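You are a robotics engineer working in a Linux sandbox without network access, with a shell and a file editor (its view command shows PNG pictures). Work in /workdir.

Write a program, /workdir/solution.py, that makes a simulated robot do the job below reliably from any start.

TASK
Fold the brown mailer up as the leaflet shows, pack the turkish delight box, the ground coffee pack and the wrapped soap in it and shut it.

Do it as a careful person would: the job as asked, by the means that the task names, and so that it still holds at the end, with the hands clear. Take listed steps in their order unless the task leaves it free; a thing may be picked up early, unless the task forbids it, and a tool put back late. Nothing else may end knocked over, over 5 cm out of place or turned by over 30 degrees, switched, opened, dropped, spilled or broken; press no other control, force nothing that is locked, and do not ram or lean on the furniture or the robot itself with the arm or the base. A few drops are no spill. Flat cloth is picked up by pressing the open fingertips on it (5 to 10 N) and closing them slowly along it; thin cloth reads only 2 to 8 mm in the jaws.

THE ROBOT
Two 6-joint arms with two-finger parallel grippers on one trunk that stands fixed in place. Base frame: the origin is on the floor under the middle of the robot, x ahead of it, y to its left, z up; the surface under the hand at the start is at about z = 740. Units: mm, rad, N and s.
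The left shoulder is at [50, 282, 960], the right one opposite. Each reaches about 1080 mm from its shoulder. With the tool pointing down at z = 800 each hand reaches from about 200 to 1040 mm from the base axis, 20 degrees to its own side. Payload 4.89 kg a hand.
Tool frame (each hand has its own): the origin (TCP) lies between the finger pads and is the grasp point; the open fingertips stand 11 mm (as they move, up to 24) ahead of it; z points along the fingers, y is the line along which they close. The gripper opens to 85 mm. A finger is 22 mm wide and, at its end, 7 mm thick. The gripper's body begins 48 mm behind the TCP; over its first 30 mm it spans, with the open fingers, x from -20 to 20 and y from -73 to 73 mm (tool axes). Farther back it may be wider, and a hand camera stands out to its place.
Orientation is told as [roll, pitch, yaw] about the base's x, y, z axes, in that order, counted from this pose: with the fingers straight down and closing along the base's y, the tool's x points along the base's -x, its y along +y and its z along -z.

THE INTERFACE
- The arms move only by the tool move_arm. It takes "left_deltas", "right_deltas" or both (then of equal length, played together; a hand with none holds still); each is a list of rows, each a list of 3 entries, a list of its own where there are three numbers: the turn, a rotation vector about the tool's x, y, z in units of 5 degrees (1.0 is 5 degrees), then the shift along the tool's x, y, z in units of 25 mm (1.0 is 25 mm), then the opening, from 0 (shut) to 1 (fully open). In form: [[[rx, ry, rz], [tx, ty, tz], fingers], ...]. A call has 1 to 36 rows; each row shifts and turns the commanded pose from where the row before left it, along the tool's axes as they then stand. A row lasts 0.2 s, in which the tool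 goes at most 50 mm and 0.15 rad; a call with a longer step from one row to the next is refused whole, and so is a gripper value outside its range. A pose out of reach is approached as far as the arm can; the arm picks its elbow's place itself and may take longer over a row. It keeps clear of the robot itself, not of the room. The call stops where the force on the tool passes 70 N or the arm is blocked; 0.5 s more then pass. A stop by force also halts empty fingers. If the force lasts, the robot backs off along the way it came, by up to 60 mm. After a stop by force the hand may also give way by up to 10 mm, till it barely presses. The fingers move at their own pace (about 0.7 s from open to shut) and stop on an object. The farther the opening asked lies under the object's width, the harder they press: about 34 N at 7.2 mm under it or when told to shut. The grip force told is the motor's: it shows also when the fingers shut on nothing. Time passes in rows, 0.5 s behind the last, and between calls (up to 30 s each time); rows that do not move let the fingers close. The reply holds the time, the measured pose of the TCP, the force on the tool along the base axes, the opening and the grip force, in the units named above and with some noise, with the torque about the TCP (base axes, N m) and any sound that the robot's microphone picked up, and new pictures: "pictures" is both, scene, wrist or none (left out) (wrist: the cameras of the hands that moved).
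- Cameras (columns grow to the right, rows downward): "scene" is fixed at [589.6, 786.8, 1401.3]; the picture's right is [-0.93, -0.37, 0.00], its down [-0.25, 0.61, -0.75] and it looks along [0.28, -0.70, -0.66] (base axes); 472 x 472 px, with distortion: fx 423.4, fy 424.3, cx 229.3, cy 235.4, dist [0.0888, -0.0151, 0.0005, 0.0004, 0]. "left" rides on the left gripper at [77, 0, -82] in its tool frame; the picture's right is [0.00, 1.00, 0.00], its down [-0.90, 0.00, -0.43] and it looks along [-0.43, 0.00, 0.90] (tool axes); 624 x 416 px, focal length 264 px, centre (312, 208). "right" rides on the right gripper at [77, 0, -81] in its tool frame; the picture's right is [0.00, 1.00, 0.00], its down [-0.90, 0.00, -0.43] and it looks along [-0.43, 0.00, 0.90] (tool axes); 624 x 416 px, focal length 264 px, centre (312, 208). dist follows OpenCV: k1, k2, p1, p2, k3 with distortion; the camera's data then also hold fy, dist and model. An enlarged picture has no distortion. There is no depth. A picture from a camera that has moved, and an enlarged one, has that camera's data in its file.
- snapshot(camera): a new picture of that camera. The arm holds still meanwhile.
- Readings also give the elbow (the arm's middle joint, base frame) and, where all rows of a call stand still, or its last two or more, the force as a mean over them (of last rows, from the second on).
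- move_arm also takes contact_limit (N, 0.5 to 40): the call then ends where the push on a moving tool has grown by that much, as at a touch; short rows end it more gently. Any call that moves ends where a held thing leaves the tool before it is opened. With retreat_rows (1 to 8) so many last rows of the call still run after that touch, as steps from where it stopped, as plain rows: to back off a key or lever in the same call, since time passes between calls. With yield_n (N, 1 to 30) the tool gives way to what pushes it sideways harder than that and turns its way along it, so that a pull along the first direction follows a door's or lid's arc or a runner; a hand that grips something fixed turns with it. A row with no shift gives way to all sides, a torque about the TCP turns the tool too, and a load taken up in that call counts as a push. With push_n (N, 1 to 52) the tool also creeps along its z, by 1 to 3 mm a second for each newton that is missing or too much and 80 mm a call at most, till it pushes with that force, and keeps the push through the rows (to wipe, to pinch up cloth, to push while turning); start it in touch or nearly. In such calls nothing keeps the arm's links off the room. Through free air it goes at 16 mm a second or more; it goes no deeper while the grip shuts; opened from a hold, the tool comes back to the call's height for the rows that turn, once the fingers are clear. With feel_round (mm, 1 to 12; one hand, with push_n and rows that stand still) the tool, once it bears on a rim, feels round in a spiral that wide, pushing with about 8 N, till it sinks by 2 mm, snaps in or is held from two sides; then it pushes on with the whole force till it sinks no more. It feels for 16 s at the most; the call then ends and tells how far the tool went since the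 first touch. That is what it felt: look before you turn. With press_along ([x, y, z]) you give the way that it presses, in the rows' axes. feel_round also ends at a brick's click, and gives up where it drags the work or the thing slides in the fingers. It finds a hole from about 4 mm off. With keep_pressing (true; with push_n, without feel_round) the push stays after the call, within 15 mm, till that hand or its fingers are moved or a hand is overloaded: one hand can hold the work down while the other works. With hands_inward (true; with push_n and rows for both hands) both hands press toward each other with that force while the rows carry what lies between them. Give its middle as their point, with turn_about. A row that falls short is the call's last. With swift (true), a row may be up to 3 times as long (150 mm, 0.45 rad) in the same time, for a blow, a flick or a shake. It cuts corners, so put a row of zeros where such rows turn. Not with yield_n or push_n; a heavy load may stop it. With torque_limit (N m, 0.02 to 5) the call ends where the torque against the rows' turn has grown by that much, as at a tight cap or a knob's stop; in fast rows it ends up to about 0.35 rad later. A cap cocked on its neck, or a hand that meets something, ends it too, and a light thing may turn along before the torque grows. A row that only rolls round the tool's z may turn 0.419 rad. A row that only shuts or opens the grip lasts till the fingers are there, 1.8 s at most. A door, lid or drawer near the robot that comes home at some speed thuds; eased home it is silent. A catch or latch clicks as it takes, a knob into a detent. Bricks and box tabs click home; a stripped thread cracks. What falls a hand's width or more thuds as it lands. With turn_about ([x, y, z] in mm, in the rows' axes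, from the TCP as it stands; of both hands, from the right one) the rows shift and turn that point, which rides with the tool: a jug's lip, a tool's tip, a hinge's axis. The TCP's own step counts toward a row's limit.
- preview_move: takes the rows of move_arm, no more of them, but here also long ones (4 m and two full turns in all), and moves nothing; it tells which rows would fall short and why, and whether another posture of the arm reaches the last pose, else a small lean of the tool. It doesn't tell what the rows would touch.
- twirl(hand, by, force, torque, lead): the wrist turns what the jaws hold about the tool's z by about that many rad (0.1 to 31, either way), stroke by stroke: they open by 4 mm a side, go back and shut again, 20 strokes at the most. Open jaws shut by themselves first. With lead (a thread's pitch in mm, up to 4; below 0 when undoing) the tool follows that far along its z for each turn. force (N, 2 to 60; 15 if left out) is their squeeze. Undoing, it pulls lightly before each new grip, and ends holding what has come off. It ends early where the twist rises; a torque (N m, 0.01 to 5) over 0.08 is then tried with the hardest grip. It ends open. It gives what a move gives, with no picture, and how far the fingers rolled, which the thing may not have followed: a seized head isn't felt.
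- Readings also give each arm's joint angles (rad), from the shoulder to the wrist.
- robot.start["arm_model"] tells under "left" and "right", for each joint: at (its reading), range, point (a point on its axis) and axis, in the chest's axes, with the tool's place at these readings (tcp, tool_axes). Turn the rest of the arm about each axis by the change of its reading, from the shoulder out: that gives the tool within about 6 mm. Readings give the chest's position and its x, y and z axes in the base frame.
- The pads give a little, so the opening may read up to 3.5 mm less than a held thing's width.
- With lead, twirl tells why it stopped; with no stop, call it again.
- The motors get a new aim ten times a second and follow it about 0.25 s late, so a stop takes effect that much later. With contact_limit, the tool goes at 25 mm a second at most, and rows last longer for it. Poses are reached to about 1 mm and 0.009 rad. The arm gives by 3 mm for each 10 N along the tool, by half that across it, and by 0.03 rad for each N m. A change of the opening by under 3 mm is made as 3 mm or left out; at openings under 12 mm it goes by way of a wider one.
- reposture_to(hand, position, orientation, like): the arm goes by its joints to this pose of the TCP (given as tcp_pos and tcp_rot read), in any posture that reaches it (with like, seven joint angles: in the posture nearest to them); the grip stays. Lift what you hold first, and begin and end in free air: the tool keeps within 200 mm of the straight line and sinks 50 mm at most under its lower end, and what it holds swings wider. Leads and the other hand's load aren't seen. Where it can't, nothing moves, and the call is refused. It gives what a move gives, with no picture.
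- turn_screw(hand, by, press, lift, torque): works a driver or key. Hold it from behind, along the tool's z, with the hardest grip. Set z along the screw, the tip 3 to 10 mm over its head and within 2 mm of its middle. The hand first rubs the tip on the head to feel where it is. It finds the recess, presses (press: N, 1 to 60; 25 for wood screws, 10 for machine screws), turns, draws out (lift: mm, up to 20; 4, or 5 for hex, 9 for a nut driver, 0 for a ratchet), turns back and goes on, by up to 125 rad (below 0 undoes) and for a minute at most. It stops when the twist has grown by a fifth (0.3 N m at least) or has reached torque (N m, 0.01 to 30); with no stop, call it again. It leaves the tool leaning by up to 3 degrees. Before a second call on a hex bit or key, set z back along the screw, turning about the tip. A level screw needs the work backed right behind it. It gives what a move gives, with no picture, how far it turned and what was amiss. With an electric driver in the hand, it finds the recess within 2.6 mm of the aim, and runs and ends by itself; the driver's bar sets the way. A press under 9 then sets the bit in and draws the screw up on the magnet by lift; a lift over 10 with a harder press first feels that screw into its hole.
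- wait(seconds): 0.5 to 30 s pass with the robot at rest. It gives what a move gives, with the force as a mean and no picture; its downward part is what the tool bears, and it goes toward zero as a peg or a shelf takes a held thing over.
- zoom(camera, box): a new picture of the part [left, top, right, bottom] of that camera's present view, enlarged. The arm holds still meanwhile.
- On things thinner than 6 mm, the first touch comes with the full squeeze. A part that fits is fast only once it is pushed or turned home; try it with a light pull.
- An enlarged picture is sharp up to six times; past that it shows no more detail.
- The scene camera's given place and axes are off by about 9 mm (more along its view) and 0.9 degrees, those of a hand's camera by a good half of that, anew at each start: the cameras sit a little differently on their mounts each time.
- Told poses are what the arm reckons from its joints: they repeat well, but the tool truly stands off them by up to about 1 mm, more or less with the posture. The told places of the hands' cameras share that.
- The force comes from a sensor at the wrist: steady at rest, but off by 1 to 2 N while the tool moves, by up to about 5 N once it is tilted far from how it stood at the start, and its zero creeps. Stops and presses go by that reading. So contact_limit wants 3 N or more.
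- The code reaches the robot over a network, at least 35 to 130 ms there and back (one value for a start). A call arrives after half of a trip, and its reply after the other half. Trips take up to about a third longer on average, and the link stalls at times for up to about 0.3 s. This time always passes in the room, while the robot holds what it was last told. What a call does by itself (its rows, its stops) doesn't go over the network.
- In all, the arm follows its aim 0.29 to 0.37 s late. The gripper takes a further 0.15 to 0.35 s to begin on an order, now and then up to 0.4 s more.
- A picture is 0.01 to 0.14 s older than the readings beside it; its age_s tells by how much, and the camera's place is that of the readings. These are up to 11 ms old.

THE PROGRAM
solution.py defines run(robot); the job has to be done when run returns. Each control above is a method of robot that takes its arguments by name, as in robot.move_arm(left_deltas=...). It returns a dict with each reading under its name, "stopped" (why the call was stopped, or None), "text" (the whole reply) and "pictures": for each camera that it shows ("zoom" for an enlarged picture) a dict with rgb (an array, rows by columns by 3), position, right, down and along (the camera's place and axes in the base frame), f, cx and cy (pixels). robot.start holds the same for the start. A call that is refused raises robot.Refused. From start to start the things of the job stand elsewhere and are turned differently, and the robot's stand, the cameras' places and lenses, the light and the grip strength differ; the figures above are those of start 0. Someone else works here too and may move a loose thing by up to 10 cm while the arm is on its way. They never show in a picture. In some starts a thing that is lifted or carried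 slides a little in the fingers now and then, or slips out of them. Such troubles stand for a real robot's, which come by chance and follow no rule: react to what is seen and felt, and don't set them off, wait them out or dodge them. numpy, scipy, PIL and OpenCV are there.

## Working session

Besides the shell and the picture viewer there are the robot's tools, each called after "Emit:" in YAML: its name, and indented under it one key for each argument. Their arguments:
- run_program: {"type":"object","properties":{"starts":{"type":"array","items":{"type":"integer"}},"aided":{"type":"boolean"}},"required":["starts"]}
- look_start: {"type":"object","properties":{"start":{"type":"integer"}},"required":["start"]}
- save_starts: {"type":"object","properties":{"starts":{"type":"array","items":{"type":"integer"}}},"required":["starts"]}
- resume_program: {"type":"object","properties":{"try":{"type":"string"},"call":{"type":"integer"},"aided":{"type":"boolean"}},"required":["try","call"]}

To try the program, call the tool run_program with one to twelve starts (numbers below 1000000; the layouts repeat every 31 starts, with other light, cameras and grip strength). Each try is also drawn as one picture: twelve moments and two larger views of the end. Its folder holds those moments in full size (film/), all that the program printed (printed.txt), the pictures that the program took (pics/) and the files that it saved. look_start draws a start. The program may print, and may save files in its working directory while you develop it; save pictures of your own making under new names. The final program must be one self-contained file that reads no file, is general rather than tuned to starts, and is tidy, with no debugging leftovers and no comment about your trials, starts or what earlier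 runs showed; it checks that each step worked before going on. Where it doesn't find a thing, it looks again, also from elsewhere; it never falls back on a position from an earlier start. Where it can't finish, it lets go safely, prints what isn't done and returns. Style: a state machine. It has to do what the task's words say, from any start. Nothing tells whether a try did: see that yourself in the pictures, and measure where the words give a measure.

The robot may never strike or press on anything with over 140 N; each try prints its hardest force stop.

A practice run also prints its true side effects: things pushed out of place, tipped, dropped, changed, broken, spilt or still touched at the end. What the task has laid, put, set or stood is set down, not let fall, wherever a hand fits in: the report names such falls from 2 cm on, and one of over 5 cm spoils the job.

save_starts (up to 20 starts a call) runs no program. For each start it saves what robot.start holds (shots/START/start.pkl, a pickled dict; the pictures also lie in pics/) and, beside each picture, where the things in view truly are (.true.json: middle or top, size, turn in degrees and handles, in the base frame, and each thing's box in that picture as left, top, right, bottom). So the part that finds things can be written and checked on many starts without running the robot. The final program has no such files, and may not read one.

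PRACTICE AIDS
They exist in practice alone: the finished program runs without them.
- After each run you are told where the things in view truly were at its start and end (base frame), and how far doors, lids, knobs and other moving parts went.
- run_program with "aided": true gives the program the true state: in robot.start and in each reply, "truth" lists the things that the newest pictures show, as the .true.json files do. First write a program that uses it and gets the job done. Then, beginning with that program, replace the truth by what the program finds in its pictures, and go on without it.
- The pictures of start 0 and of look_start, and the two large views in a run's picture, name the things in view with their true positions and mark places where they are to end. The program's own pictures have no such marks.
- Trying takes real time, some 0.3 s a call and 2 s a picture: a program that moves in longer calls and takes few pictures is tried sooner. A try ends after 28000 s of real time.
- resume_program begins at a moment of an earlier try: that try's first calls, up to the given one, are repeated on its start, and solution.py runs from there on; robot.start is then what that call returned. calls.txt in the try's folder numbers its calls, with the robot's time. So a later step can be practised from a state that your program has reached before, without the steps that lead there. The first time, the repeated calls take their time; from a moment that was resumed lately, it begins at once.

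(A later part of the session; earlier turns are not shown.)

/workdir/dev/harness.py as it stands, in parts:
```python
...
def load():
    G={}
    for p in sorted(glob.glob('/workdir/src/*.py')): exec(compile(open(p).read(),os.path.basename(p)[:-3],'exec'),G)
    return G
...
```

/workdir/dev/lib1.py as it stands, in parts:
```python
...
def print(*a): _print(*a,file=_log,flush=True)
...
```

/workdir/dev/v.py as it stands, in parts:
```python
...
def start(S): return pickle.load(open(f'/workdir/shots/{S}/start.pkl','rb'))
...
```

Emit:
run_program:
  starts: [31,32,33,34,35,36]

```text
start 31: the program ran to its end; ended at 513 s after 229 calls; force stops 0; side effects: none; picture: runs/031_start31/film.png
truly, at the start (base frame, mm): brown mailer middle [773.0, 206.0, 741.0], turned -81.0 degrees; turkish delight box middle [710.0, -120.0, 755.0], turned -90.0 degrees; brown mailer inside top [777.0, 207.0, 743.0], turned -81.0 degrees; ground coffee pack middle [775.0, -215.0, 754.0], turned -90.0 degrees; wrapped soap middle [835.0, -115.0, 754.0], turned -90.0 degrees; brown mailer left wall top middle [748.0, 369.0, 741.0], turned to 0.0 degrees (shut 90.0, open 0.0); brown mailer left front ear middle [664.0, 313.0, 741.0], turned to -0.0 degrees (shut 90.0, open 0.0); brown mailer left inner wall middle [742.0, 403.0, 741.0], turned to 0.0 degrees (shut 90.0, open 0.0); brown mailer left outer wall middle [753.0, 335.0, 741.0], turned to 0.0 degrees (shut 90.0, open 0.0); brown mailer left back ear middle [845.0, 341.0, 741.0], turned to 0.0 degrees (shut 90.0, open 0.0); brown mailer front wall middle [682.0, 192.0, 741.0], turned to 0.0 degrees (shut 90.0, open 0.0); brown mailer back wall middle [865.0, 220.0, 741.0], turned to -0.0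 degrees (shut 90.0, open 0.0); brown mailer left lid wing middle [939.0, 344.0, 741.0], turned to 0.0 degrees (shut 90.0, open 0.0); cream goods tray middle [770.0, -165.0, 747.0], turned -90.0 degrees; brown mailer right front ear middle [701.0, 71.0, 741.0], turned to -0.0 degrees (shut 90.0, open 0.0); brown mailer lid middle [955.0, 235.0, 741.0], turned to -0.0 degrees (shut 90.0, open 0.0)
truly, at the end (base frame, mm): brown mailer right wall top middle [691.0, 57.0, 804.0], turned to 92.4 degrees (shut 90.0, open 0.0); brown mailer left wall top middle [702.0, 247.0, 805.0], turned to 89.7 degrees (shut 90.0, open 0.0); brown mailer right outer wall middle [691.0, 53.0, 773.0], turned to 89.6 degrees (shut 90.0, open 0.0); brown mailer left outer wall middle [702.0, 250.0, 773.0], turned to 89.6 degrees (shut 90.0, open 0.0); brown mailer right lid wing middle [691.0, 64.0, 779.0], turned to 89.0 degrees (shut 90.0, open 0.0); brown mailer right inner wall middle [691.0, 60.0, 773.0], turned to 87.0 degrees (shut 90.0, open 0.0); brown mailer left lid wing middle [701.0, 239.0, 779.0], turned to 89.0 degrees (shut 90.0, open 0.0); brown mailer left inner wall middle [701.0, 243.0, 774.0], turned to 89.7 degrees (shut 90.0, open 0.0); brown mailer lid middle [696.0, 152.0, 802.0], turned to 90.9 degrees (shut 90.0, open 0.0); brown mailer front wall middle [634.0, 155.0, 773.0], turned to 89.2 degrees (shut 90.0, open 0.0); brown mailer tuck flap middle [637.0, 155.0, 772.0], turned to 88.8 degrees (shut 90.0, open 0.0); cream goods tray middle [770.0, -165.0, 747.0], turned -90.0 degrees; brown mailer back wall middle [757.0, 148.0, 773.0], turned to 91.2 degrees (shut 90.0, open 0.0)
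truly, parts that move: brown mailer left wall top turns from 90 (shut) to 0 (open) degrees: 0 at the start, -0.8 to 98.7 on the way, 89.7 at the end; brown mailer left front ear turns from 90 (shut) to 0 (open) degrees: -0 at the start, -74.9 to 159.8 on the way, 89.5 at the end; brown mailer left inner wall turns from 90 (shut) to 0 (open) degrees: 0 at the start, 0 to 110.1 on the way, 89.7 at the end; brown mailer left outer wall turns from 90 (shut) to 0 (open) degrees: 0 at the start, -1.3 to 90.1 on the way, 89.6 at the end; brown mailer left back ear turns from 90 (shut) to 0 (open) degrees: 0 at the start, -76.8 to 158.9 on the way, 89.6 at the end; brown mailer front wall turns from 90 (shut) to 0 (open) degrees: 0 at the start, -0.3 to 161.9 on the way, 89.2 at the end; brown mailer back wall turns from 90 (shut) to 0 (open) degrees: -0 at the start, -0 to 162.2 on the way, 91.2 at the end; brown mailer left lid wing turns from 90 (shut) to 0 (open) degrees: 0 at the start, -6.2 to 95.8 on the way, 89 at the end
The mailer is folded, packed and shut.

start 32: the program ran to its end; ended at 505 s after 226 calls; force stops 0; side effects: none; picture: runs/031_start32/film.png
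truly, at the start (base frame, mm): brown mailer middle [710.0, 271.0, 741.0], turned -76.0 degrees; turkish delight box middle [710.0, -70.0, 755.0], turned -90.0 degrees; brown mailer inside top [714.0, 272.0, 743.0], turned -76.0 degrees; ground coffee pack middle [775.0, -165.0, 754.0], turned -90.0 degrees; wrapped soap middle [835.0, -65.0, 754.0], turned -90.0 degrees; brown mailer left front ear middle [591.0, 367.0, 741.0], turned to -0.0 degrees (shut 90.0, open 0.0); brown mailer front wall middle [620.0, 248.0, 741.0], turned to 0.0 degrees (shut 90.0, open 0.0); brown mailer left outer wall middle [678.0, 397.0, 741.0], turned to 0.0 degrees (shut 90.0, open 0.0); brown mailer left wall top middle [669.0, 431.0, 741.0], turned to 0.0 degrees (shut 90.0, open 0.0); brown mailer left inner wall middle [660.0, 464.0, 741.0], turned to 0.0 degrees (shut 90.0, open 0.0); brown mailer left back ear middle [768.0, 413.0, 741.0], turned to 0.0 degrees (shut 90.0, open 0.0); cream goods tray middle [770.0, -115.0, 747.0], turned -90.0 degrees; brown mailer right front ear middle [652.0, 130.0, 741.0], turned to -0.0 degrees (shut 90.0, open 0.0); brown mailer back wall middle [800.0, 294.0, 741.0], turned to -0.0 degrees (shut 90.0, open 0.0); brown mailer right outer wall middle [743.0, 145.0, 741.0], turned to 0.0 degrees (shut 90.0, open 0.0); brown mailer right wall top middle [751.0, 111.0, 741.0], turned to 0.0 degrees (shut 90.0, open 0.0)
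truly, at the end (base frame, mm): brown mailer right wall top middle [688.0, 100.0, 804.0], turned to 92.3 degrees (shut 90.0, open 0.0); brown mailer left wall top middle [694.0, 290.0, 805.0], turned to 87.4 degrees (shut 90.0, open 0.0); brown mailer right outer wall middle [688.0, 97.0, 773.0], turned to 89.6 degrees (shut 90.0, open 0.0); brown mailer left outer wall middle [694.0, 294.0, 773.0], turned to 89.6 degrees (shut 90.0, open 0.0); brown mailer right lid wing middle [688.0, 108.0, 780.0], turned to 89.0 degrees (shut 90.0, open 0.0); brown mailer left lid wing middle [693.0, 283.0, 780.0], turned to 89.0 degrees (shut 90.0, open 0.0); brown mailer right inner wall middle [688.0, 104.0, 773.0], turned to 87.0 degrees (shut 90.0, open 0.0); brown mailer left inner wall middle [694.0, 287.0, 774.0], turned to 91.9 degrees (shut 90.0, open 0.0); brown mailer lid middle [691.0, 195.0, 803.0], turned to 90.0 degrees (shut 90.0, open 0.0); cream goods tray middle [770.0, -115.0, 747.0], turned -90.0 degrees; brown mailer tuck flap middle [632.0, 197.0, 774.0], turned to 89.7 degrees (shut 90.0, open 0.0); brown mailer front wall middle [629.0, 197.0, 773.0], turned to 89.1 degrees (shut 90.0, open 0.0); brown mailer back wall middle [752.0, 193.0, 773.0], turned to 91.2 degrees (shut 90.0, open 0.0)
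truly, parts that move: brown mailer left front ear turns from 90 (shut) to 0 (open) degrees: -0 at the start, -76.8 to 163.8 on the way, 89.5 at the end; brown mailer front wall turns from 90 (shut) to 0 (open) degrees: 0 at the start, -0.9 to 162.4 on the way, 89.1 at the end; brown mailer left outer wall turns from 90 (shut) to 0 (open) degrees: 0 at the start, -0.6 to 90.4 on the way, 89.6 at the end; brown mailer left wall top turns from 90 (shut) to 0 (open) degrees: 0 at the start, -0.8 to 99.5 on the way, 87.4 at the end; brown mailer left inner wall turns from 90 (shut) to 0 (open) degrees: 0 at the start, 0 to 102.7 on the way, 91.9 at the end; brown mailer left back ear turns from 90 (shut) to 0 (open) degrees: 0 at the start, -76.5 to 158.8 on the way, 89.6 at the end; brown mailer right front ear turns from 90 (shut) to 0 (open) degrees: -0 at the start, -76.8 to 162.1 on the way, 89.5 at the end; brown mailer back wall turns from 90 (shut) to 0 (open) degrees: -0 at the start, -0.2 to 162.1 on the way, 91.2 at the end
The mailer is folded, packed and shut.

start 33: the program ran to its end; ended at 628 s after 288 calls; force stops 0; side effects: none; picture: runs/031_start33/film.png
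truly, at the start (base frame, mm): brown mailer middle [784.0, 305.0, 741.0], turned -75.0 degrees; turkish delight box middle [808.0, -17.0, 755.0], turned -92.0 degrees; brown mailer inside top [788.0, 306.0, 743.0], turned -75.0 degrees; ground coffee pack middle [869.0, -115.0, 754.0], turned -92.0 degrees; wrapped soap middle [933.0, -18.0, 754.0], turned -93.0 degrees; brown mailer left front ear middle [664.0, 400.0, 741.0], turned to -0.0 degrees (shut 90.0, open 0.0); cream goods tray middle [866.0, -65.0, 747.0], turned -92.0 degrees; brown mailer front wall middle [694.0, 281.0, 741.0], turned to 0.0 degrees (shut 90.0, open 0.0); brown mailer left outer wall middle [751.0, 430.0, 741.0], turned to 0.0 degrees (shut 90.0, open 0.0); brown mailer right front ear middle [726.0, 163.0, 741.0], turned to -0.0 degrees (shut 90.0, open 0.0); brown mailer left wall top middle [743.0, 464.0, 741.0], turned to 0.0 degrees (shut 90.0, open 0.0); brown mailer right inner wall middle [834.0, 112.0, 741.0], turned to 0.0 degrees (shut 90.0, open 0.0); brown mailer left inner wall middle [734.0, 497.0, 741.0], turned to 0.0 degrees (shut 90.0, open 0.0); brown mailer right wall top middle [825.0, 145.0, 741.0], turned to 0.0 degrees (shut 90.0, open 0.0)
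truly, at the end (base frame, mm): brown mailer right wall top middle [747.0, 154.0, 805.0], turned to 85.2 degrees (shut 90.0, open 0.0); brown mailer left wall top middle [744.0, 344.0, 804.0], turned to 92.8 degrees (shut 90.0, open 0.0); brown mailer right outer wall middle [747.0, 151.0, 773.0], turned to 89.6 degrees (shut 90.0, open 0.0); brown mailer left outer wall middle [744.0, 348.0, 773.0], turned to 89.6 degrees (shut 90.0, open 0.0); brown mailer right lid wing middle [747.0, 162.0, 779.0], turned to 89.0 degrees (shut 90.0, open 0.0); brown mailer left lid wing middle [744.0, 336.0, 779.0], turned to 89.0 degrees (shut 90.0, open 0.0); brown mailer right inner wall middle [747.0, 158.0, 774.0], turned to 94.1 degrees (shut 90.0, open 0.0); brown mailer left inner wall middle [744.0, 340.0, 773.0], turned to 86.5 degrees (shut 90.0, open 0.0); brown mailer lid middle [746.0, 249.0, 802.0], turned to 90.8 degrees (shut 90.0, open 0.0); brown mailer front wall middle [684.0, 248.0, 773.0], turned to 89.2 degrees (shut 90.0, open 0.0); brown mailer tuck flap middle [687.0, 248.0, 772.0], turned to 88.9 degrees (shut 90.0, open 0.0); cream goods tray middle [866.0, -65.0, 747.0], turned -92.0 degrees; brown mailer back wall middle [806.0, 250.0, 773.0], turned to 91.2 degrees (shut 90.0, open 0.0)
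truly, parts that move: brown mailer left front ear turns from 90 (shut) to 0 (open) degrees: -0 at the start, -69.9 to 162.3 on the way, 89.5 at the end; brown mailer front wall turns from 90 (shut) to 0 (open) degrees: 0 at the start, -0.5 to 160.8 on the way, 89.2 at the end; brown mailer left outer wall turns from 90 (shut) to 0 (open) degrees: 0 at the start, -0.4 to 90.4 on the way, 89.6 at the end; brown mailer right front ear turns from 90 (shut) to 0 (open) degrees: -0 at the start, -69.9 to 161.1 on the way, 89.5 at the end; brown mailer left wall top turns from 90 (shut) to 0 (open) degrees: 0 at the start, -0.7 to 98.7 on the way, 92.8 at the end; brown mailer right inner wall turns from 90 (shut) to 0 (open) degrees: 0 at the start, 0 to 110.1 on the way, 94.1 at the end; brown mailer left inner wall turns from 90 (shut) to 0 (open) degrees: 0 at the start, 0 to 110.7 on the way, 86.5 at the end; brown mailer right wall top turns from 90 (shut) to 0 (open) degrees: 0 at the start, 0 to 99.1 on the way, 85.2 at the end
Trouble in folding the ears in: an ear on the left stands out
Trouble in folding the ears in: an ear on the left stands out
Trouble in packing the goods: a pose is out of reach
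The mailer is folded, packed and shut.

start 34: the program ran to its end; ended at 540 s after 271 calls; force stops 0; side effects: none; picture: runs/031_start34/film.png
truly, at the start (base frame, mm): brown mailer middle [802.0, 314.0, 741.0], turned -97.0 degrees; turkish delight box middle [810.0, -20.0, 755.0], turned -90.0 degrees; brown mailer inside top [805.0, 314.0, 743.0], turned -97.0 degrees; ground coffee pack middle [875.0, -115.0, 754.0], turned -90.0 degrees; wrapped soap middle [935.0, -15.0, 754.0], turned -90.0 degrees; brown mailer front wall middle [710.0, 326.0, 741.0], turned to 0.0 degrees (shut 90.0, open 0.0); brown mailer right front ear middle [695.0, 205.0, 741.0], turned to -0.0 degrees (shut 90.0, open 0.0); brown mailer left front ear middle [726.0, 447.0, 741.0], turned to -0.0 degrees (shut 90.0, open 0.0); cream goods tray middle [870.0, -65.0, 747.0], turned -90.0 degrees; brown mailer right outer wall middle [785.0, 185.0, 741.0], turned to 0.0 degrees (shut 90.0, open 0.0); brown mailer left outer wall middle [818.0, 443.0, 741.0], turned to 0.0 degrees (shut 90.0, open 0.0); brown mailer right wall top middle [781.0, 151.0, 741.0], turned to 0.0 degrees (shut 90.0, open 0.0); brown mailer right inner wall middle [776.0, 117.0, 741.0], turned to 0.0 degrees (shut 90.0, open 0.0)
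truly, at the end (base frame, mm): brown mailer middle [763.0, 239.0, 741.0], turned -79.0 degrees; turkish delight box middle [756.0, 288.0, 754.0], turned -170.0 degrees; brown mailer inside top [767.0, 240.0, 743.0], turned -79.0 degrees; ground coffee pack middle [924.0, -107.0, 754.0], turned -92.0 degrees; wrapped soap middle [935.0, -15.0, 754.0], turned -90.0 degrees; brown mailer left lid wing middle [804.0, 359.0, 865.0], turned to 1.3 degrees (shut 90.0, open 0.0); brown mailer left wall top middle [745.0, 332.0, 805.0], turned to 89.7 degrees (shut 90.0, open 0.0); brown mailer right wall top middle [781.0, 145.0, 804.0], turned to 92.4 degrees (shut 90.0, open 0.0); brown mailer left outer wall middle [744.0, 336.0, 773.0], turned to 89.6 degrees (shut 90.0, open 0.0); brown mailer right lid wing middle [848.0, 143.0, 865.0], turned to -1.3 degrees (shut 90.0, open 0.0); brown mailer left inner wall middle [746.0, 329.0, 774.0], turned to 89.7 degrees (shut 90.0, open 0.0); brown mailer right outer wall middle [782.0, 142.0, 773.0], turned to 89.6 degrees (shut 90.0, open 0.0); brown mailer right inner wall middle [780.0, 149.0, 773.0], turned to 87.0 degrees (shut 90.0, open 0.0); brown mailer left back ear middle [779.0, 339.0, 772.0], turned to 89.5 degrees (shut 90.0, open 0.0); brown mailer front wall middle [703.0, 227.0, 773.0], turned to 89.9 degrees (shut 90.0, open 0.0); brown mailer tuck flap middle [829.0, 252.0, 952.0], turned to 0.0 degrees (shut 90.0, open 0.0)
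truly, parts that move: brown mailer front wall turns from 90 (shut) to 0 (open) degrees: 0 at the start, -0.2 to 161.5 on the way, 89.9 at the end; brown mailer right front ear turns from 90 (shut) to 0 (open) degrees: -0 at the start, -72.9 to 165.1 on the way, 89.5 at the end; brown mailer left front ear turns from 90 (shut) to 0 (open) degrees: -0 at the start, -72.9 to 164 on the way, 89.5 at the end; brown mailer right outer wall turns from 90 (shut) to 0 (open) degrees: 0 at the start, -0.1 to 90.4 on the way, 89.6 at the end; brown mailer left outer wall turns from 90 (shut) to 0 (open) degrees: 0 at the start, -0.4 to 90.4 on the way, 89.6 at the end; brown mailer right wall top turns from 90 (shut) to 0 (open) degrees: 0 at the start, 0 to 98.6 on the way, 92.4 at the end; brown mailer right inner wall turns from 90 (shut) to 0 (open) degrees: 0 at the start, 0 to 110.9 on the way, 87 at the end; brown mailer right back ear turns from 90 (shut) to 0 (open) degrees: 0 at the start, -75.4 to 155.4 on the way, 89.5 at the end
Trouble in packing the goods: a pose is out of reach
Trouble in packing the goods: a pose is out of reach
Trouble in packing the goods: a pose is out of reach
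Trouble in packing the goods: the ground coffee pack is no longer where it was
Trouble in packing the goods: a pose is out of reach
Not done: packing the goods; creasing the tuck flap; shutting the lid

start 35: the program ran to its end; ended at 561 s after 264 calls; force stops 0; side effects: none; picture: runs/031_start35/film.png
truly, at the start (base frame, mm): brown mailer middle [754.0, 233.0, 741.0], turned -102.0 degrees; turkish delight box middle [762.0, -202.0, 755.0], turned 2.0 degrees; brown mailer inside top [758.0, 232.0, 743.0], turned -102.0 degrees; ground coffee pack middle [854.0, -133.0, 754.0], turned 2.0 degrees; wrapped soap middle [751.0, -77.0, 754.0], turned 2.0 degrees; brown mailer front wall middle [663.0, 253.0, 741.0], turned to 0.0 degrees (shut 90.0, open 0.0); cream goods tray middle [804.0, -140.0, 747.0], turned 2.0 degrees; brown mailer left front ear middle [690.0, 372.0, 741.0], turned to -0.0 degrees (shut 90.0, open 0.0); brown mailer right front ear middle [639.0, 133.0, 741.0], turned to -0.0 degrees (shut 90.0, open 0.0); brown mailer left outer wall middle [781.0, 360.0, 741.0], turned to 0.0 degrees (shut 90.0, open 0.0); brown mailer right outer wall middle [727.0, 106.0, 741.0], turned to 0.0 degrees (shut 90.0, open 0.0); brown mailer right inner wall middle [712.0, 38.0, 741.0], turned to 0.0 degrees (shut 90.0, open 0.0); brown mailer left wall top middle [788.0, 394.0, 741.0], turned to 0.0 degrees (shut 90.0, open 0.0); brown mailer right wall top middle [719.0, 72.0, 741.0], turned to 0.0 degrees (shut 90.0, open 0.0); brown mailer left inner wall middle [795.0, 428.0, 741.0], turned to 0.0 degrees (shut 90.0, open 0.0); brown mailer back wall middle [845.0, 214.0, 741.0], turned to -0.0 degrees (shut 90.0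, open 0.0)
truly, at the end (base frame, mm): brown mailer right wall top middle [692.0, 78.0, 805.0], turned to 87.0 degrees (shut 90.0, open 0.0); brown mailer left wall top middle [707.0, 268.0, 805.0], turned to 89.2 degrees (shut 90.0, open 0.0); brown mailer right outer wall middle [692.0, 75.0, 773.0], turned to 89.6 degrees (shut 90.0, open 0.0); brown mailer left outer wall middle [707.0, 271.0, 773.0], turned to 89.6 degrees (shut 90.0, open 0.0); brown mailer right lid wing middle [693.0, 86.0, 779.0], turned to 89.0 degrees (shut 90.0, open 0.0); brown mailer left lid wing middle [706.0, 260.0, 779.0], turned to 89.0 degrees (shut 90.0, open 0.0); brown mailer right inner wall middle [692.0, 82.0, 774.0], turned to 92.3 degrees (shut 90.0, open 0.0); brown mailer left inner wall middle [707.0, 264.0, 774.0], turned to 90.1 degrees (shut 90.0, open 0.0); brown mailer lid middle [700.0, 173.0, 803.0], turned to 90.5 degrees (shut 90.0, open 0.0); brown mailer tuck flap middle [641.0, 177.0, 773.0], turned to 89.1 degrees (shut 90.0, open 0.0); brown mailer front wall middle [638.0, 178.0, 773.0], turned to 89.2 degrees (shut 90.0, open 0.0); cream goods tray middle [804.0, -140.0, 747.0], turned 2.0 degrees; brown mailer back wall middle [760.0, 168.0, 773.0], turned to 91.2 degrees (shut 90.0, open 0.0)
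truly, parts that move: brown mailer front wall turns from 90 (shut) to 0 (open) degrees: 0 at the start, -0.4 to 162.2 on the way, 89.2 at the end; brown mailer left front ear turns from 90 (shut) to 0 (open) degrees: -0 at the start, -76 to 161.2 on the way, 89.5 at the end; brown mailer right front ear turns from 90 (shut) to 0 (open) degrees: -0 at the start, -76 to 164.8 on the way, 89.5 at the end; brown mailer left outer wall turns from 90 (shut) to 0 (open) degrees: 0 at the start, 0 to 90.4 on the way, 89.6 at the end; brown mailer right outer wall turns from 90 (shut) to 0 (open) degrees: 0 at the start, -0.3 to 90.4 on the way, 89.6 at the end; brown mailer right inner wall turns from 90 (shut) to 0 (open) degrees: 0 at the start, 0 to 110.3 on the way, 92.3 at the end; brown mailer left wall top turns from 90 (shut) to 0 (open) degrees: 0 at the start, -0.8 to 99 on the way, 89.2 at the end; brown mailer right wall top turns from 90 (shut) to 0 (open) degrees: 0 at the start, 0 to 99.2 on the way, 87 at the end
Trouble in shutting the lid: the left hand missed the wing
Trouble in shutting the lid: the right hand missed the wing
Trouble in shutting the lid: the right hand missed the wing
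Trouble in shutting the lid: the right hand missed the wing
The mailer is folded, packed and shut.

start 36: the program ran to its end; ended at 494 s after 227 calls; force stops 0; side effects: none; picture: runs/031_start36/film.png
truly, at the start (base frame, mm): brown mailer middle [690.0, 271.0, 741.0], turned -88.0 degrees; turkish delight box middle [685.0, -137.0, 755.0], turned -85.0 degrees; brown mailer inside top [694.0, 271.0, 743.0], turned -88.0 degrees; ground coffee pack middle [758.0, -226.0, 754.0], turned -85.0 degrees; wrapped soap middle [809.0, -122.0, 754.0], turned -85.0 degrees; brown mailer left outer wall middle [685.0, 400.0, 741.0], turned to 0.0 degrees (shut 90.0, open 0.0); brown mailer left wall top middle [684.0, 435.0, 741.0], turned to 0.0 degrees (shut 90.0, open 0.0); brown mailer left front ear middle [594.0, 390.0, 741.0], turned to -0.0 degrees (shut 90.0, open 0.0); brown mailer left inner wall middle [683.0, 470.0, 741.0], turned to 0.0 degrees (shut 90.0, open 0.0); brown mailer left back ear middle [777.0, 396.0, 741.0], turned to 0.0 degrees (shut 90.0, open 0.0); cream goods tray middle [749.0, -177.0, 747.0], turned -85.0 degrees; brown mailer front wall middle [597.0, 267.0, 741.0], turned to 0.0 degrees (shut 90.0, open 0.0); brown mailer back wall middle [783.0, 274.0, 741.0], turned to -0.0 degrees (shut 90.0, open 0.0); brown mailer left lid wing middle [871.0, 387.0, 741.0], turned to 0.0 degrees (shut 90.0, open 0.0); brown mailer lid middle [874.0, 277.0, 741.0], turned to -0.0 degrees (shut 90.0, open 0.0); brown mailer right outer wall middle [694.0, 141.0, 741.0], turned to 0.0 degrees (shut 90.0, open 0.0)
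truly, at the end (base frame, mm): brown mailer middle [680.0, 153.0, 741.0], turned -87.0 degrees; brown mailer right wall top middle [684.0, 58.0, 805.0], turned to 88.6 degrees (shut 90.0, open 0.0); brown mailer left wall top middle [676.0, 248.0, 805.0], turned to 87.9 degrees (shut 90.0, open 0.0); brown mailer right outer wall middle [685.0, 55.0, 773.0], turned to 89.6 degrees (shut 90.0, open 0.0); brown mailer right lid wing middle [684.0, 66.0, 780.0], turned to 89.0 degrees (shut 90.0, open 0.0); brown mailer left outer wall middle [675.0, 252.0, 773.0], turned to 89.6 degrees (shut 90.0, open 0.0); brown mailer left lid wing middle [676.0, 241.0, 780.0], turned to 89.0 degrees (shut 90.0, open 0.0); brown mailer right inner wall middle [684.0, 62.0, 774.0], turned to 90.7 degrees (shut 90.0, open 0.0); brown mailer left inner wall middle [676.0, 245.0, 774.0], turned to 91.4 degrees (shut 90.0, open 0.0); brown mailer lid middle [680.0, 153.0, 804.0], turned to 89.6 degrees (shut 90.0, open 0.0); cream goods tray middle [749.0, -177.0, 747.0], turned -85.0 degrees; brown mailer tuck flap middle [621.0, 151.0, 775.0], turned to 90.1 degrees (shut 90.0, open 0.0); brown mailer front wall middle [618.0, 150.0, 773.0], turned to 89.1 degrees (shut 90.0, open 0.0); brown mailer back wall middle [741.0, 156.0, 773.0], turned to 91.2 degrees (shut 90.0, open 0.0)
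truly, parts that move: brown mailer left outer wall turns from 90 (shut) to 0 (open) degrees: 0 at the start, -0.6 to 90 on the way, 89.6 at the end; brown mailer left wall top turns from 90 (shut) to 0 (open) degrees: 0 at the start, -0.8 to 98.2 on the way, 87.9 at the end; brown mailer left front ear turns from 90 (shut) to 0 (open) degrees: -0 at the start, -76.5 to 164.1 on the way, 89.5 at the end; brown mailer left inner wall turns from 90 (shut) to 0 (open) degrees: 0 at the start, 0 to 110.3 on the way, 91.4 at the end; brown mailer left back ear turns from 90 (shut) to 0 (open) degrees: 0 at the start, -77 to 157.6 on the way, 89.6 at the end; brown mailer front wall turns from 90 (shut) to 0 (open) degrees: 0 at the start, -0.3 to 162.3 on the way, 89.1 at the end; brown mailer back wall turns from 90 (shut) to 0 (open) degrees: -0 at the start, -0 to 162.3 on the way, 91.2 at the end; brown mailer left lid wing turns from 90 (shut) to 0 (open) degrees: 0 at the start, -4.7 to 95.7 on the way, 89 at the end
The mailer is folded, packed and shut.
```

```bash
cd /workdir && ls runs/031_start34 && cat runs/031_start34/printed.txt && head -3 runs/031_start34/calls.txt | cut -c1-400 && grep -n -i "reach" runs/031_start34/calls.txt | cut -c1-400 | head; ls runs/031_start34/pics | tail -30 | tr '\n' ' '; cat dev/kin.py | head -60
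```

```text
calls.txt
film
film.png
pics
printed.txt
solution.py
Trouble in packing the goods: a pose is out of reach
Trouble in packing the goods: a pose is out of reach
Trouble in packing the goods: a pose is out of reach
Trouble in packing the goods: the ground coffee pack is no longer where it was
Trouble in packing the goods: a pose is out of reach
Not done: packing the goods; creasing the tuck flap; shutting the lid
1 1.3 s move_arm
2 2.7 s move_arm
3 2.8 s snapshot
252_right.json 252_right.png 255_right.json 255_right.png 260_left.json 260_left.png 269_right.json 269_right.png 271_right.json 271_right.png 273_right.json 273_right.png 275_right.json 275_right.png 281_right.json 281_right.png 286_left.json 286_left.png 293_right.json 293_right.png 295_right.json 295_right.png 297_right.json 297_right.png 299_right.json 299_right.png 302_right.json 302_right.png 307_left.json 307_left.png """IK by continuation on the told arm model."""
import pickle,numpy as np,cv2
from scipy.spatial.transform import Rotation as Ro
M=pickle.load(open('/workdir/shots/0/start.pkl','rb'))['arm_model']; J=[0,1,3,4,5,6]
class Arm:
    def __init__(s,h):
        m=M[h]; s.q0=np.array(m['at'])[J]; s.P=np.array(m['point'])[J]+(0,0,960); s.A=np.array(m['axis'])[J]; s.A/=np.linalg.norm(s.A,axis=1)[:,None]
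        s.rng=np.array(m['range'])[J]; s.tcp=np.array(m['tcp'])+(0,0,960); s.R=np.array(m['tool_axes']).T; s.q=s.q0.copy()
    def fk(s,q):
        R=np.eye(3); t=np.zeros(3); P=[];A=[]
        for p,a,d in zip(s.P,s.A,q-s.q0):
            P.append(R@p+t); A.append(R@a); r=cv2.Rodrigues(a*d)[0]; t=t+R@(p-r@p); R=R@r
        return R@s.tcp+t,R@s.R,np.array(P),np.array(A)
    def to(s,p,R):
        for _ in range(60):
            x,X,P,A=s.fk(s.q); e=np.r_[(p-x)/300,cv2.Rodrigues(R@X.T)[0].ravel()]
            if np.abs(e).max()<2e-3: break
            Jm=np.vstack([np.cross(A,x-P).T/300,A.T]); d=Jm.T@np.linalg.solve(Jm@Jm.T+1e-3*np.eye(6),e); s.q=s.q+d*min(1,0.2/np.abs(d).max())
        s.pts=P; return np.abs(e).max()
    def margins(s): return np.degrees(np.minimum(s.q-s.rng[:,0],s.rng[:,1]-s.q))
```

View /workdir/runs/031_start34/film.png

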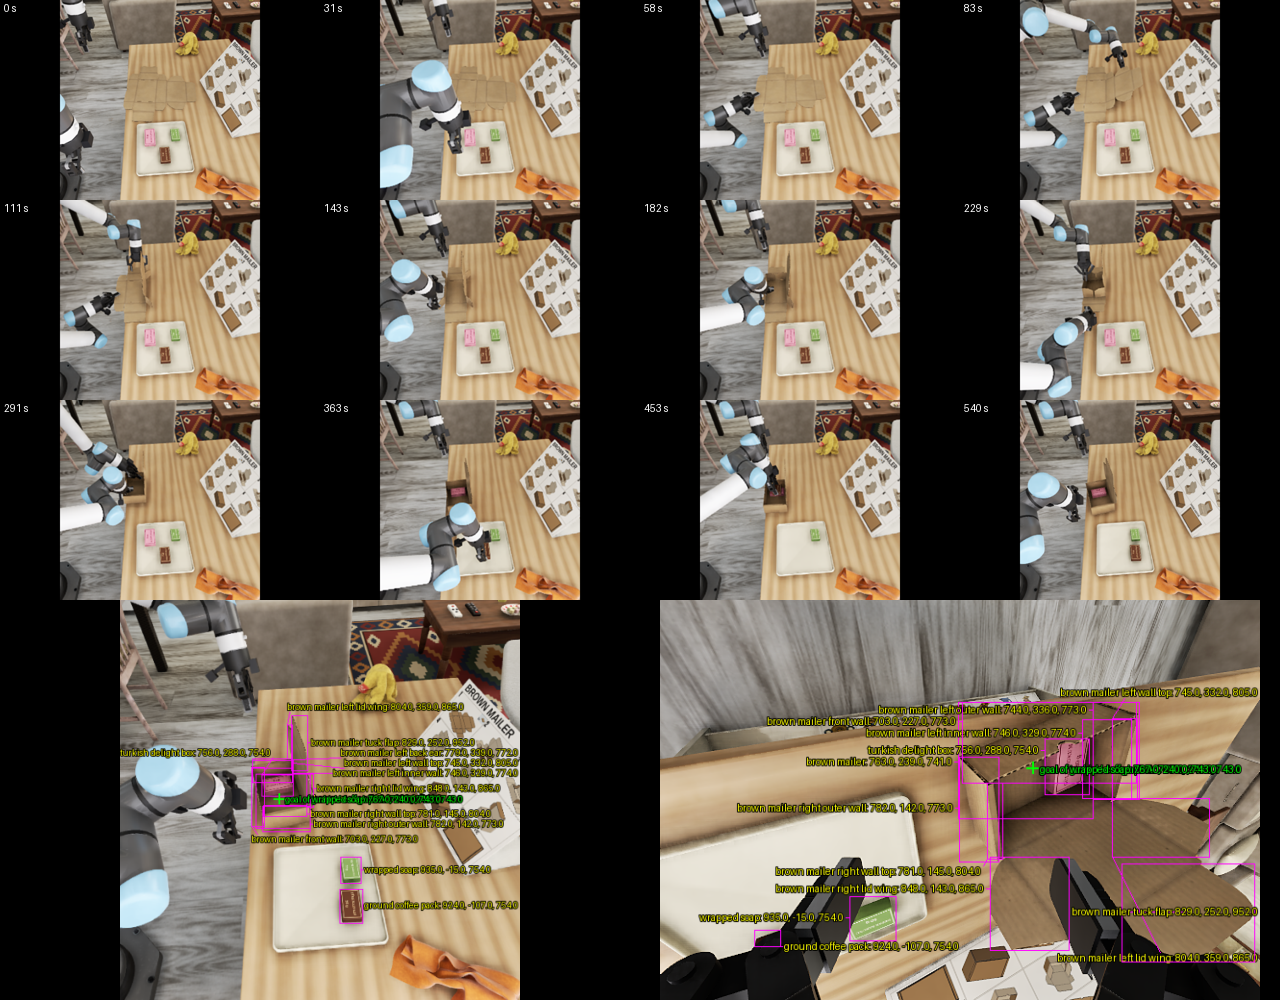

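```bash
cd /workdir && sed -n '150,271p' runs/031_start34/calls.txt | awk '{printf "%s:%s%s ", $1,$2,($4=="snapshot"?"S":"")}'; echo; python3 - <<'P'
import json,glob
for f in sorted(glob.glob('runs/031_start34/pics/*.json'))[-42:]:
    d=json.load(open(f)); d=d.get('camera',d) if isinstance(d.get('camera'),dict) else d
    print(f.split('/')[-1][:-5],[round(x) for x in d['position']],end='; ')
P
cat dev/lim.py | head -40; grep -n -i "out of reach" runs/0[12]*/log.txt | cut -c1-420 | tail -5
```

```text
150:335.5 151:338.5 152:340.2 153:340.2S 154:342.4 155:344.3 156:344.3S 157:348.3 158:348.4S 159:349.9 160:351.8 161:351.8S 162:354.0 163:354.9 164:356.5 165:357.6 166:357.6S 167:360.3 168:363.4 169:365.6 170:368.3 171:370.6 172:372.8 173:374.5 174:374.5S 175:376.2 176:376.2S 177:379.3 178:379.4S 179:383.3 180:383.3S 181:384.9 182:386.8 183:386.8S 184:389.0 185:389.9 186:391.4 187:392.5 188:392.5S 189:395.3 190:398.5 191:400.8 192:403.6 193:405.9 194:408.0 195:409.6 196:409.7S 197:413.4 198:415.9 199:418.8 200:420.4 201:420.5S 202:421.8 203:424.7 204:428.2 205:429.9 206:431.5 207:431.6S 208:433.2 209:433.3S 210:436.1 211:436.2S 212:440.1 213:440.2S 214:441.7 215:443.6 216:443.6S 217:446.0 218:446.9 219:448.6 220:449.6 221:449.7S 222:453.0 223:457.1 224:459.4 225:462.0 226:464.3 227:466.4 228:468.1 229:468.1S 230:469.7 231:469.8S 232:472.5 233:472.6S 234:476.3 235:476.4S 236:479.4 237:481.4 238:482.5 239:484.3 240:484.3S 241:488.2 242:490.8 243:493.6 244:495.3 245:495.4S 246:496.7 247:499.2 248:502.4 249:504.1 250:505.9 251:505.9S 252:507.5 253:507.6S 254:510.4 255:510.4S 256:514.6 257:514.7S 258:516.1 259:518.0 260:518.0S 261:520.1 262:520.9 263:522.8 264:523.8 265:523.9S 266:526.6 267:529.9 268:532.1 269:535.0 270:537.2 271:539.5 
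091_left [610, 404, 1041]; 104_left [602, 554, 986]; 108_left [608, 406, 1040]; 114_right [605, 233, 1039]; 126_right [590, 86, 984]; 145_right [604, 232, 1039]; 150_left [608, 404, 1041]; 171_right [730, -65, 1069]; 173_right [809, -116, 881]; 176_right [806, -121, 823]; 182_left [604, 485, 986]; 187_right [609, 166, 1041]; 191_right [729, -65, 1070]; 193_right [777, -114, 880]; 196_right [776, -112, 820]; 201_left [603, 485, 985]; 210_right [608, 167, 1039]; 212_right [651, 219, 1040]; 214_right [730, -65, 1070]; 217_right [774, -110, 880]; 220_right [775, -108, 820]; 225_left [589, 465, 986]; 234_right [629, 148, 1039]; 239_left [616, 314, 1041]; 246_right [608, 165, 1041]; 248_right [635, 235, 1040]; 250_right [729, -66, 1069]; 252_right [774, -107, 880]; 255_right [774, -106, 820]; 260_left [604, 486, 985]; 269_right [607, 166, 1040]; 271_right [652, 217, 1040]; 273_right [730, -65, 1070]; 275_right [773, -104, 880]; 281_right [631, 144, 1039]; 286_left [615, 316, 1041]; 293_right [610, 166, 1039]; 295_right [635, 236, 1041]; 297_right [729, -64, 1070]; 299_right [825, -107, 880]; 302_right [825, -103, 820]; 307_left [602, 485, 985]; """Joint margins and trunk distance of the recorded rows, for other places of the mailer."""
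import sys; from kin import *
D=pickle.load(open('/tmp/rows.pkl','rb')); H={1:'left',-1:'right'}
res={}
for edge in (575,675):
  for fy,py in ((235,150),(320,240)):
    arms={s:Arm(h) for s,h in H.items()}; late=False
    for st,who,side,box,rows in D['rec']:
        if st=='SURVEY' or who.startswith('drag'): 
            sh=np.zeros(3)
        else:
            near_pack=abs(box[1]-D['pack'][1])<40 and st in('PACK','CREASE_TUCK','SHUT')
            sh=np.array([max(0,edge-624) if near_pack else edge-575,(py-D['pack'][1]) if near_pack else (fy-D['fold'][1]),0])
        a=arms[side]
        for p,R in rows:
            e=a.to(p+sh,R); m=a.margins(); rad=min(np.hypot(*a.pts[k][:2]) for k in (3,4,5))
            k=(st,who,H[side]); r=res.setdefault(k,dict(m=(999,),rad=(999,),e=(0,)))
            r['m']=min(r['m'],(round(m.min()),'j%d'%(m.argmin()+1),edge,fy)); r['rad']=min(r['rad'],(round(rad),round(a.pts[4][2]),edge,fy)); r['e']=max(r['e'],(round(e,3),edge,fy))
for k,r in res.items():
    if r['m'][0]<20 or r['rad'][0]<270 or r['e'][0]>0.005: print(*k,r)
runs/025_start21/log.txt:54:TROUBLE Trouble('a pose is out of reach')
runs/025_start21/log.txt:55:      TEXT right hand out of reach, approached as far as the arm can: row 4 (row 4: the arm would meet the robot's body; short by 36.0 mm and 0.0 rad)
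runs/025_start21/log.txt:67:      TEXT right hand out of reach, approached as far as the arm can: row 7 (row 7: the arm would meet the robot's body; short by 13.0 mm and 0.122 rad)
runs/025_start21/log.txt:70:TROUBLE Trouble('a pose is out of reach')
runs/025_start21/log.txt:71:      TEXT right hand out of reach, approached as far as the arm can: row 4 (row 4: the arm would meet the robot's body; short by 34.0 mm and 0.0 rad)
```

```bash
cd /workdir && cat > /tmp/r_x.py <<'P'
def run(robot):
    print(robot.start['text'][:1500])
P
cp /tmp/r_x.py solution.py
```

```text
(no output)
```

Emit:
resume_program:
  try: "031_start34"
  call: 197

```text
start 34: the program ran to its end; ended at 413 s after 0 calls; force stops 0; side effects: none; picture: runs/032_start34/film.png
truly, at the start (base frame, mm): brown mailer middle [802.0, 314.0, 741.0], turned -97.0 degrees; turkish delight box middle [810.0, -20.0, 755.0], turned -90.0 degrees; brown mailer inside top [805.0, 314.0, 743.0], turned -97.0 degrees; ground coffee pack middle [875.0, -115.0, 754.0], turned -90.0 degrees; wrapped soap middle [935.0, -15.0, 754.0], turned -90.0 degrees; brown mailer front wall middle [710.0, 326.0, 741.0], turned to 0.0 degrees (shut 90.0, open 0.0); brown mailer right front ear middle [695.0, 205.0, 741.0], turned to -0.0 degrees (shut 90.0, open 0.0); brown mailer left front ear middle [726.0, 447.0, 741.0], turned to -0.0 degrees (shut 90.0, open 0.0); cream goods tray middle [870.0, -65.0, 747.0], turned -90.0 degrees; brown mailer right outer wall middle [785.0, 185.0, 741.0], turned to 0.0 degrees (shut 90.0, open 0.0); brown mailer left outer wall middle [818.0, 443.0, 741.0], turned to 0.0 degrees (shut 90.0, open 0.0); brown mailer right wall top middle [781.0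, 151.0, 741.0], turned to 0.0 degrees (shut 90.0, open 0.0); brown mailer right inner wall middle [776.0, 117.0, 741.0], turned to 0.0 degrees (shut 90.0, open 0.0)
truly, at the end (base frame, mm): brown mailer middle [756.0, 244.0, 741.0], turned -83.0 degrees; turkish delight box middle [753.0, 292.0, 754.0], turned -174.0 degrees; brown mailer inside top [760.0, 244.0, 743.0], turned -83.0 degrees; ground coffee pack middle [872.0, -111.0, 754.0], turned -91.0 degrees; wrapped soap middle [935.0, -15.0, 754.0], turned -90.0 degrees; brown mailer right front ear middle [733.0, 145.0, 772.0], turned to 89.5 degrees (shut 90.0, open 0.0); brown mailer right wall top middle [767.0, 149.0, 804.0], turned to 92.4 degrees (shut 90.0, open 0.0); brown mailer right inner wall middle [767.0, 153.0, 773.0], turned to 87.0 degrees (shut 90.0, open 0.0); brown mailer right outer wall middle [768.0, 146.0, 773.0], turned to 89.6 degrees (shut 90.0, open 0.0); brown mailer front wall middle [695.0, 236.0, 773.0], turned to 89.8 degrees (shut 90.0, open 0.0); brown mailer right back ear middle [801.0, 153.0, 772.0], turned to 89.5 degrees (shut 90.0, open 0.0); brown mailer right lid wing middle [833.0, 141.0, 865.0], turned to -1.4 degrees (shut 90.0, open 0.0); brown mailer lid middle [819.0, 251.0, 864.0], turned to -0.5 degrees (shut 90.0, open 0.0); brown mailer back wall middle [817.0, 251.0, 773.0], turned to 89.2 degrees (shut 90.0, open 0.0); brown mailer left lid wing middle [806.0, 361.0, 865.0], turned to 1.4 degrees (shut 90.0, open 0.0); brown mailer left wall top middle [745.0, 338.0, 805.0], turned to 89.7 degrees (shut 90.0, open 0.0)
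truly, parts that move: brown mailer front wall turns from 90 (shut) to 0 (open) degrees: 0 at the start, -0.2 to 161.5 on the way, 89.8 at the end; brown mailer right front ear turns from 90 (shut) to 0 (open) degrees: -0 at the start, -72.9 to 165.1 on the way, 89.5 at the end; brown mailer left front ear turns from 90 (shut) to 0 (open) degrees: -0 at the start, -72.9 to 164 on the way, 89.5 at the end; brown mailer right outer wall turns from 90 (shut) to 0 (open) degrees: 0 at the start, -0.1 to 90.4 on the way, 89.6 at the end; brown mailer left outer wall turns from 90 (shut) to 0 (open) degrees: 0 at the start, -0.4 to 90.4 on the way, 89.6 at the end; brown mailer right wall top turns from 90 (shut) to 0 (open) degrees: 0 at the start, 0 to 98.6 on the way, 92.4 at the end; brown mailer right inner wall turns from 90 (shut) to 0 (open) degrees: 0 at the start, 0 to 110.9 on the way, 87 at the end; brown mailer right back ear turns from 90 (shut) to 0 (open) degrees: 0 at the start, -75.4 to 155.4 on the way, 89.5 at the end
t: 413.4
left_tcp_pos: [681.6, 445.3, 924.7]
left_tcp_rot: [-0.443, -0.157, 0.167]
left_wrist_force: [0.8, -0.3, -0.4]
left_wrist_torque: [0.01, 0.09, -0.07]
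left_grip_width: 84.6
left_finger_force: 0.1
left_joint angles: [-0.442, 0.346, 0.0, 1.824, 2.192, 1.103, -0.304]
left_elbow: [193.0, 475.0, 1360.0]
right_tcp_pos: [703.4, 164.3, 825.2]
right_tcp_rot: [-0.003, -0.489, 1.696]
right_wrist_force: [0.7, 1.4, 0.1]
right_wrist_torque: [-0.21, 0.07, 0.07]
right_grip_width: 49.9
right_finger_force: 0.1
right_joint angles: [0.456, 0.969, 0.0, 1.077, 2.218, 1.112, -1.199]
right_elbow: [371.1, -259.3, 1200.9]
right joints allow a turn about the tool's z of: [4.189, -1.745]
chest position: [0.1, -0.2, 959.9]
chest axes: [[1.0, 0.0, 0.0], [0.0, 1.0, 0.0001], [0.0, -0.0001, 1.0]]
```

Emit:
resume_program:
  try: "031_start34"
  call: 167

```text
start 34: the program ran to its end; ended at 360 s after 0 calls; force stops 0; side effects: parcel coffee is still touched; picture: runs/033_start34/film.png
truly, at the start (base frame, mm): brown mailer middle [802.0, 314.0, 741.0], turned -97.0 degrees; turkish delight box middle [810.0, -20.0, 755.0], turned -90.0 degrees; brown mailer inside top [805.0, 314.0, 743.0], turned -97.0 degrees; ground coffee pack middle [875.0, -115.0, 754.0], turned -90.0 degrees; wrapped soap middle [935.0, -15.0, 754.0], turned -90.0 degrees; brown mailer front wall middle [710.0, 326.0, 741.0], turned to 0.0 degrees (shut 90.0, open 0.0); brown mailer right front ear middle [695.0, 205.0, 741.0], turned to -0.0 degrees (shut 90.0, open 0.0); brown mailer left front ear middle [726.0, 447.0, 741.0], turned to -0.0 degrees (shut 90.0, open 0.0); cream goods tray middle [870.0, -65.0, 747.0], turned -90.0 degrees; brown mailer right outer wall middle [785.0, 185.0, 741.0], turned to 0.0 degrees (shut 90.0, open 0.0); brown mailer left outer wall middle [818.0, 443.0, 741.0], turned to 0.0 degrees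 (shut 90.0, open 0.0); brown mailer right wall top middle [781.0, 151.0, 741.0], turned to 0.0 degrees (shut 90.0, open 0.0); brown mailer right inner wall middle [776.0, 117.0, 741.0], turned to 0.0 degrees (shut 90.0, open 0.0)
truly, at the end (base frame, mm): brown mailer middle [743.0, 249.0, 741.0], turned -91.0 degrees; turkish delight box middle [747.0, 298.0, 754.0], turned 178.0 degrees; brown mailer inside top [747.0, 249.0, 743.0], turned -91.0 degrees; ground coffee pack middle [754.0, 228.0, 840.0], turned -91.0 degrees; wrapped soap middle [935.0, -15.0, 754.0], turned -90.0 degrees; brown mailer lid middle [805.0, 248.0, 864.0], turned to 0.9 degrees (shut 90.0, open 0.0); brown mailer right wall top middle [742.0, 154.0, 804.0], turned to 92.4 degrees (shut 90.0, open 0.0); brown mailer back wall middle [805.0, 248.0, 773.0], turned to 89.2 degrees (shut 90.0, open 0.0); brown mailer front wall middle [681.0, 250.0, 773.0], turned to 89.8 degrees (shut 90.0, open 0.0); brown mailer right lid wing middle [803.0, 138.0, 865.0], turned to 1.3 degrees (shut 90.0, open 0.0); brown mailer right inner wall middle [742.0, 158.0, 773.0], turned to 87.0 degrees (shut 90.0, open 0.0); brown mailer right outer wall middle [742.0, 151.0, 773.0], turned to 89.6 degrees (shut 90.0, open 0.0); brown mailer right back ear middle [776.0, 154.0, 772.0], turned to 89.5 degrees (shut 90.0, open 0.0); brown mailer tuck flap middle [805.0, 248.0, 952.0], turned to 0.0 degrees (shut 90.0, open 0.0); brown mailer right front ear middle [708.0, 154.0, 772.0], turned to 89.5 degrees (shut 90.0, open 0.0); brown mailer left wall top middle [744.0, 344.0, 805.0], turned to 89.7 degrees (shut 90.0, open 0.0)
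truly, parts that move: brown mailer front wall turns from 90 (shut) to 0 (open) degrees: 0 at the start, -0.2 to 161.5 on the way, 89.8 at the end; brown mailer right front ear turns from 90 (shut) to 0 (open) degrees: -0 at the start, -72.9 to 165.1 on the way, 89.5 at the end; brown mailer left front ear turns from 90 (shut) to 0 (open) degrees: -0 at the start, -72.9 to 164 on the way, 89.5 at the end; brown mailer right outer wall turns from 90 (shut) to 0 (open) degrees: 0 at the start, -0.1 to 90.4 on the way, 89.6 at the end; brown mailer left outer wall turns from 90 (shut) to 0 (open) degrees: 0 at the start, -0.4 to 90.4 on the way, 89.6 at the end; brown mailer right wall top turns from 90 (shut) to 0 (open) degrees: 0 at the start, 0 to 98.6 on the way, 92.4 at the end; brown mailer right inner wall turns from 90 (shut) to 0 (open) degrees: 0 at the start, 0 to 110.9 on the way, 87 at the end; brown mailer right back ear turns from 90 (shut) to 0 (open) degrees: 0 at the start, -75.4 to 155.4 on the way, 89.5 at the end
t: 360.3
left_tcp_pos: [692.7, 456.4, 924.8]
left_tcp_rot: [-0.443, -0.159, 0.061]
left_wrist_force: [0.4, 0.5, -0.8]
left_wrist_torque: [-0.08, 0.03, -0.06]
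left_grip_width: 84.6
left_finger_force: 0.1
left_joint angles: [-0.45, 0.389, 0.0, 1.744, 2.098, 1.103, -0.435]
left_elbow: [208.0, 484.0, 1353.0]
right_tcp_pos: [749.4, 229.8, 852.3]
right_tcp_rot: [-0.143, -0.312, 0.021]
right_wrist_force: [-0.2, -0.3, -0.9]
right_wrist_torque: [0.01, -0.06, 0.04]
right_grip_width: 69.8
right_finger_force: 9.6
right_joint angles: [0.691, 1.429, 0.0, 0.028, 1.614, 1.878, 0.668]
right_elbow: [380.1, -146.3, 1019.9]
right hand out of reach, approached as far as the arm can: row 7 (row 7: joint 3 at its end (1 is at the shoulder); short by 6.0 mm and 0.0 rad)
right joints allow a turn about the tool's z of: [2.269, -3.665]
chest position: [0.1, -0.2, 959.9]
chest axes: [[1.0, 0.0001, 0.0], [-0.0001, 1.0, 0.0], [0.0, 0.0, 1.0]]
```

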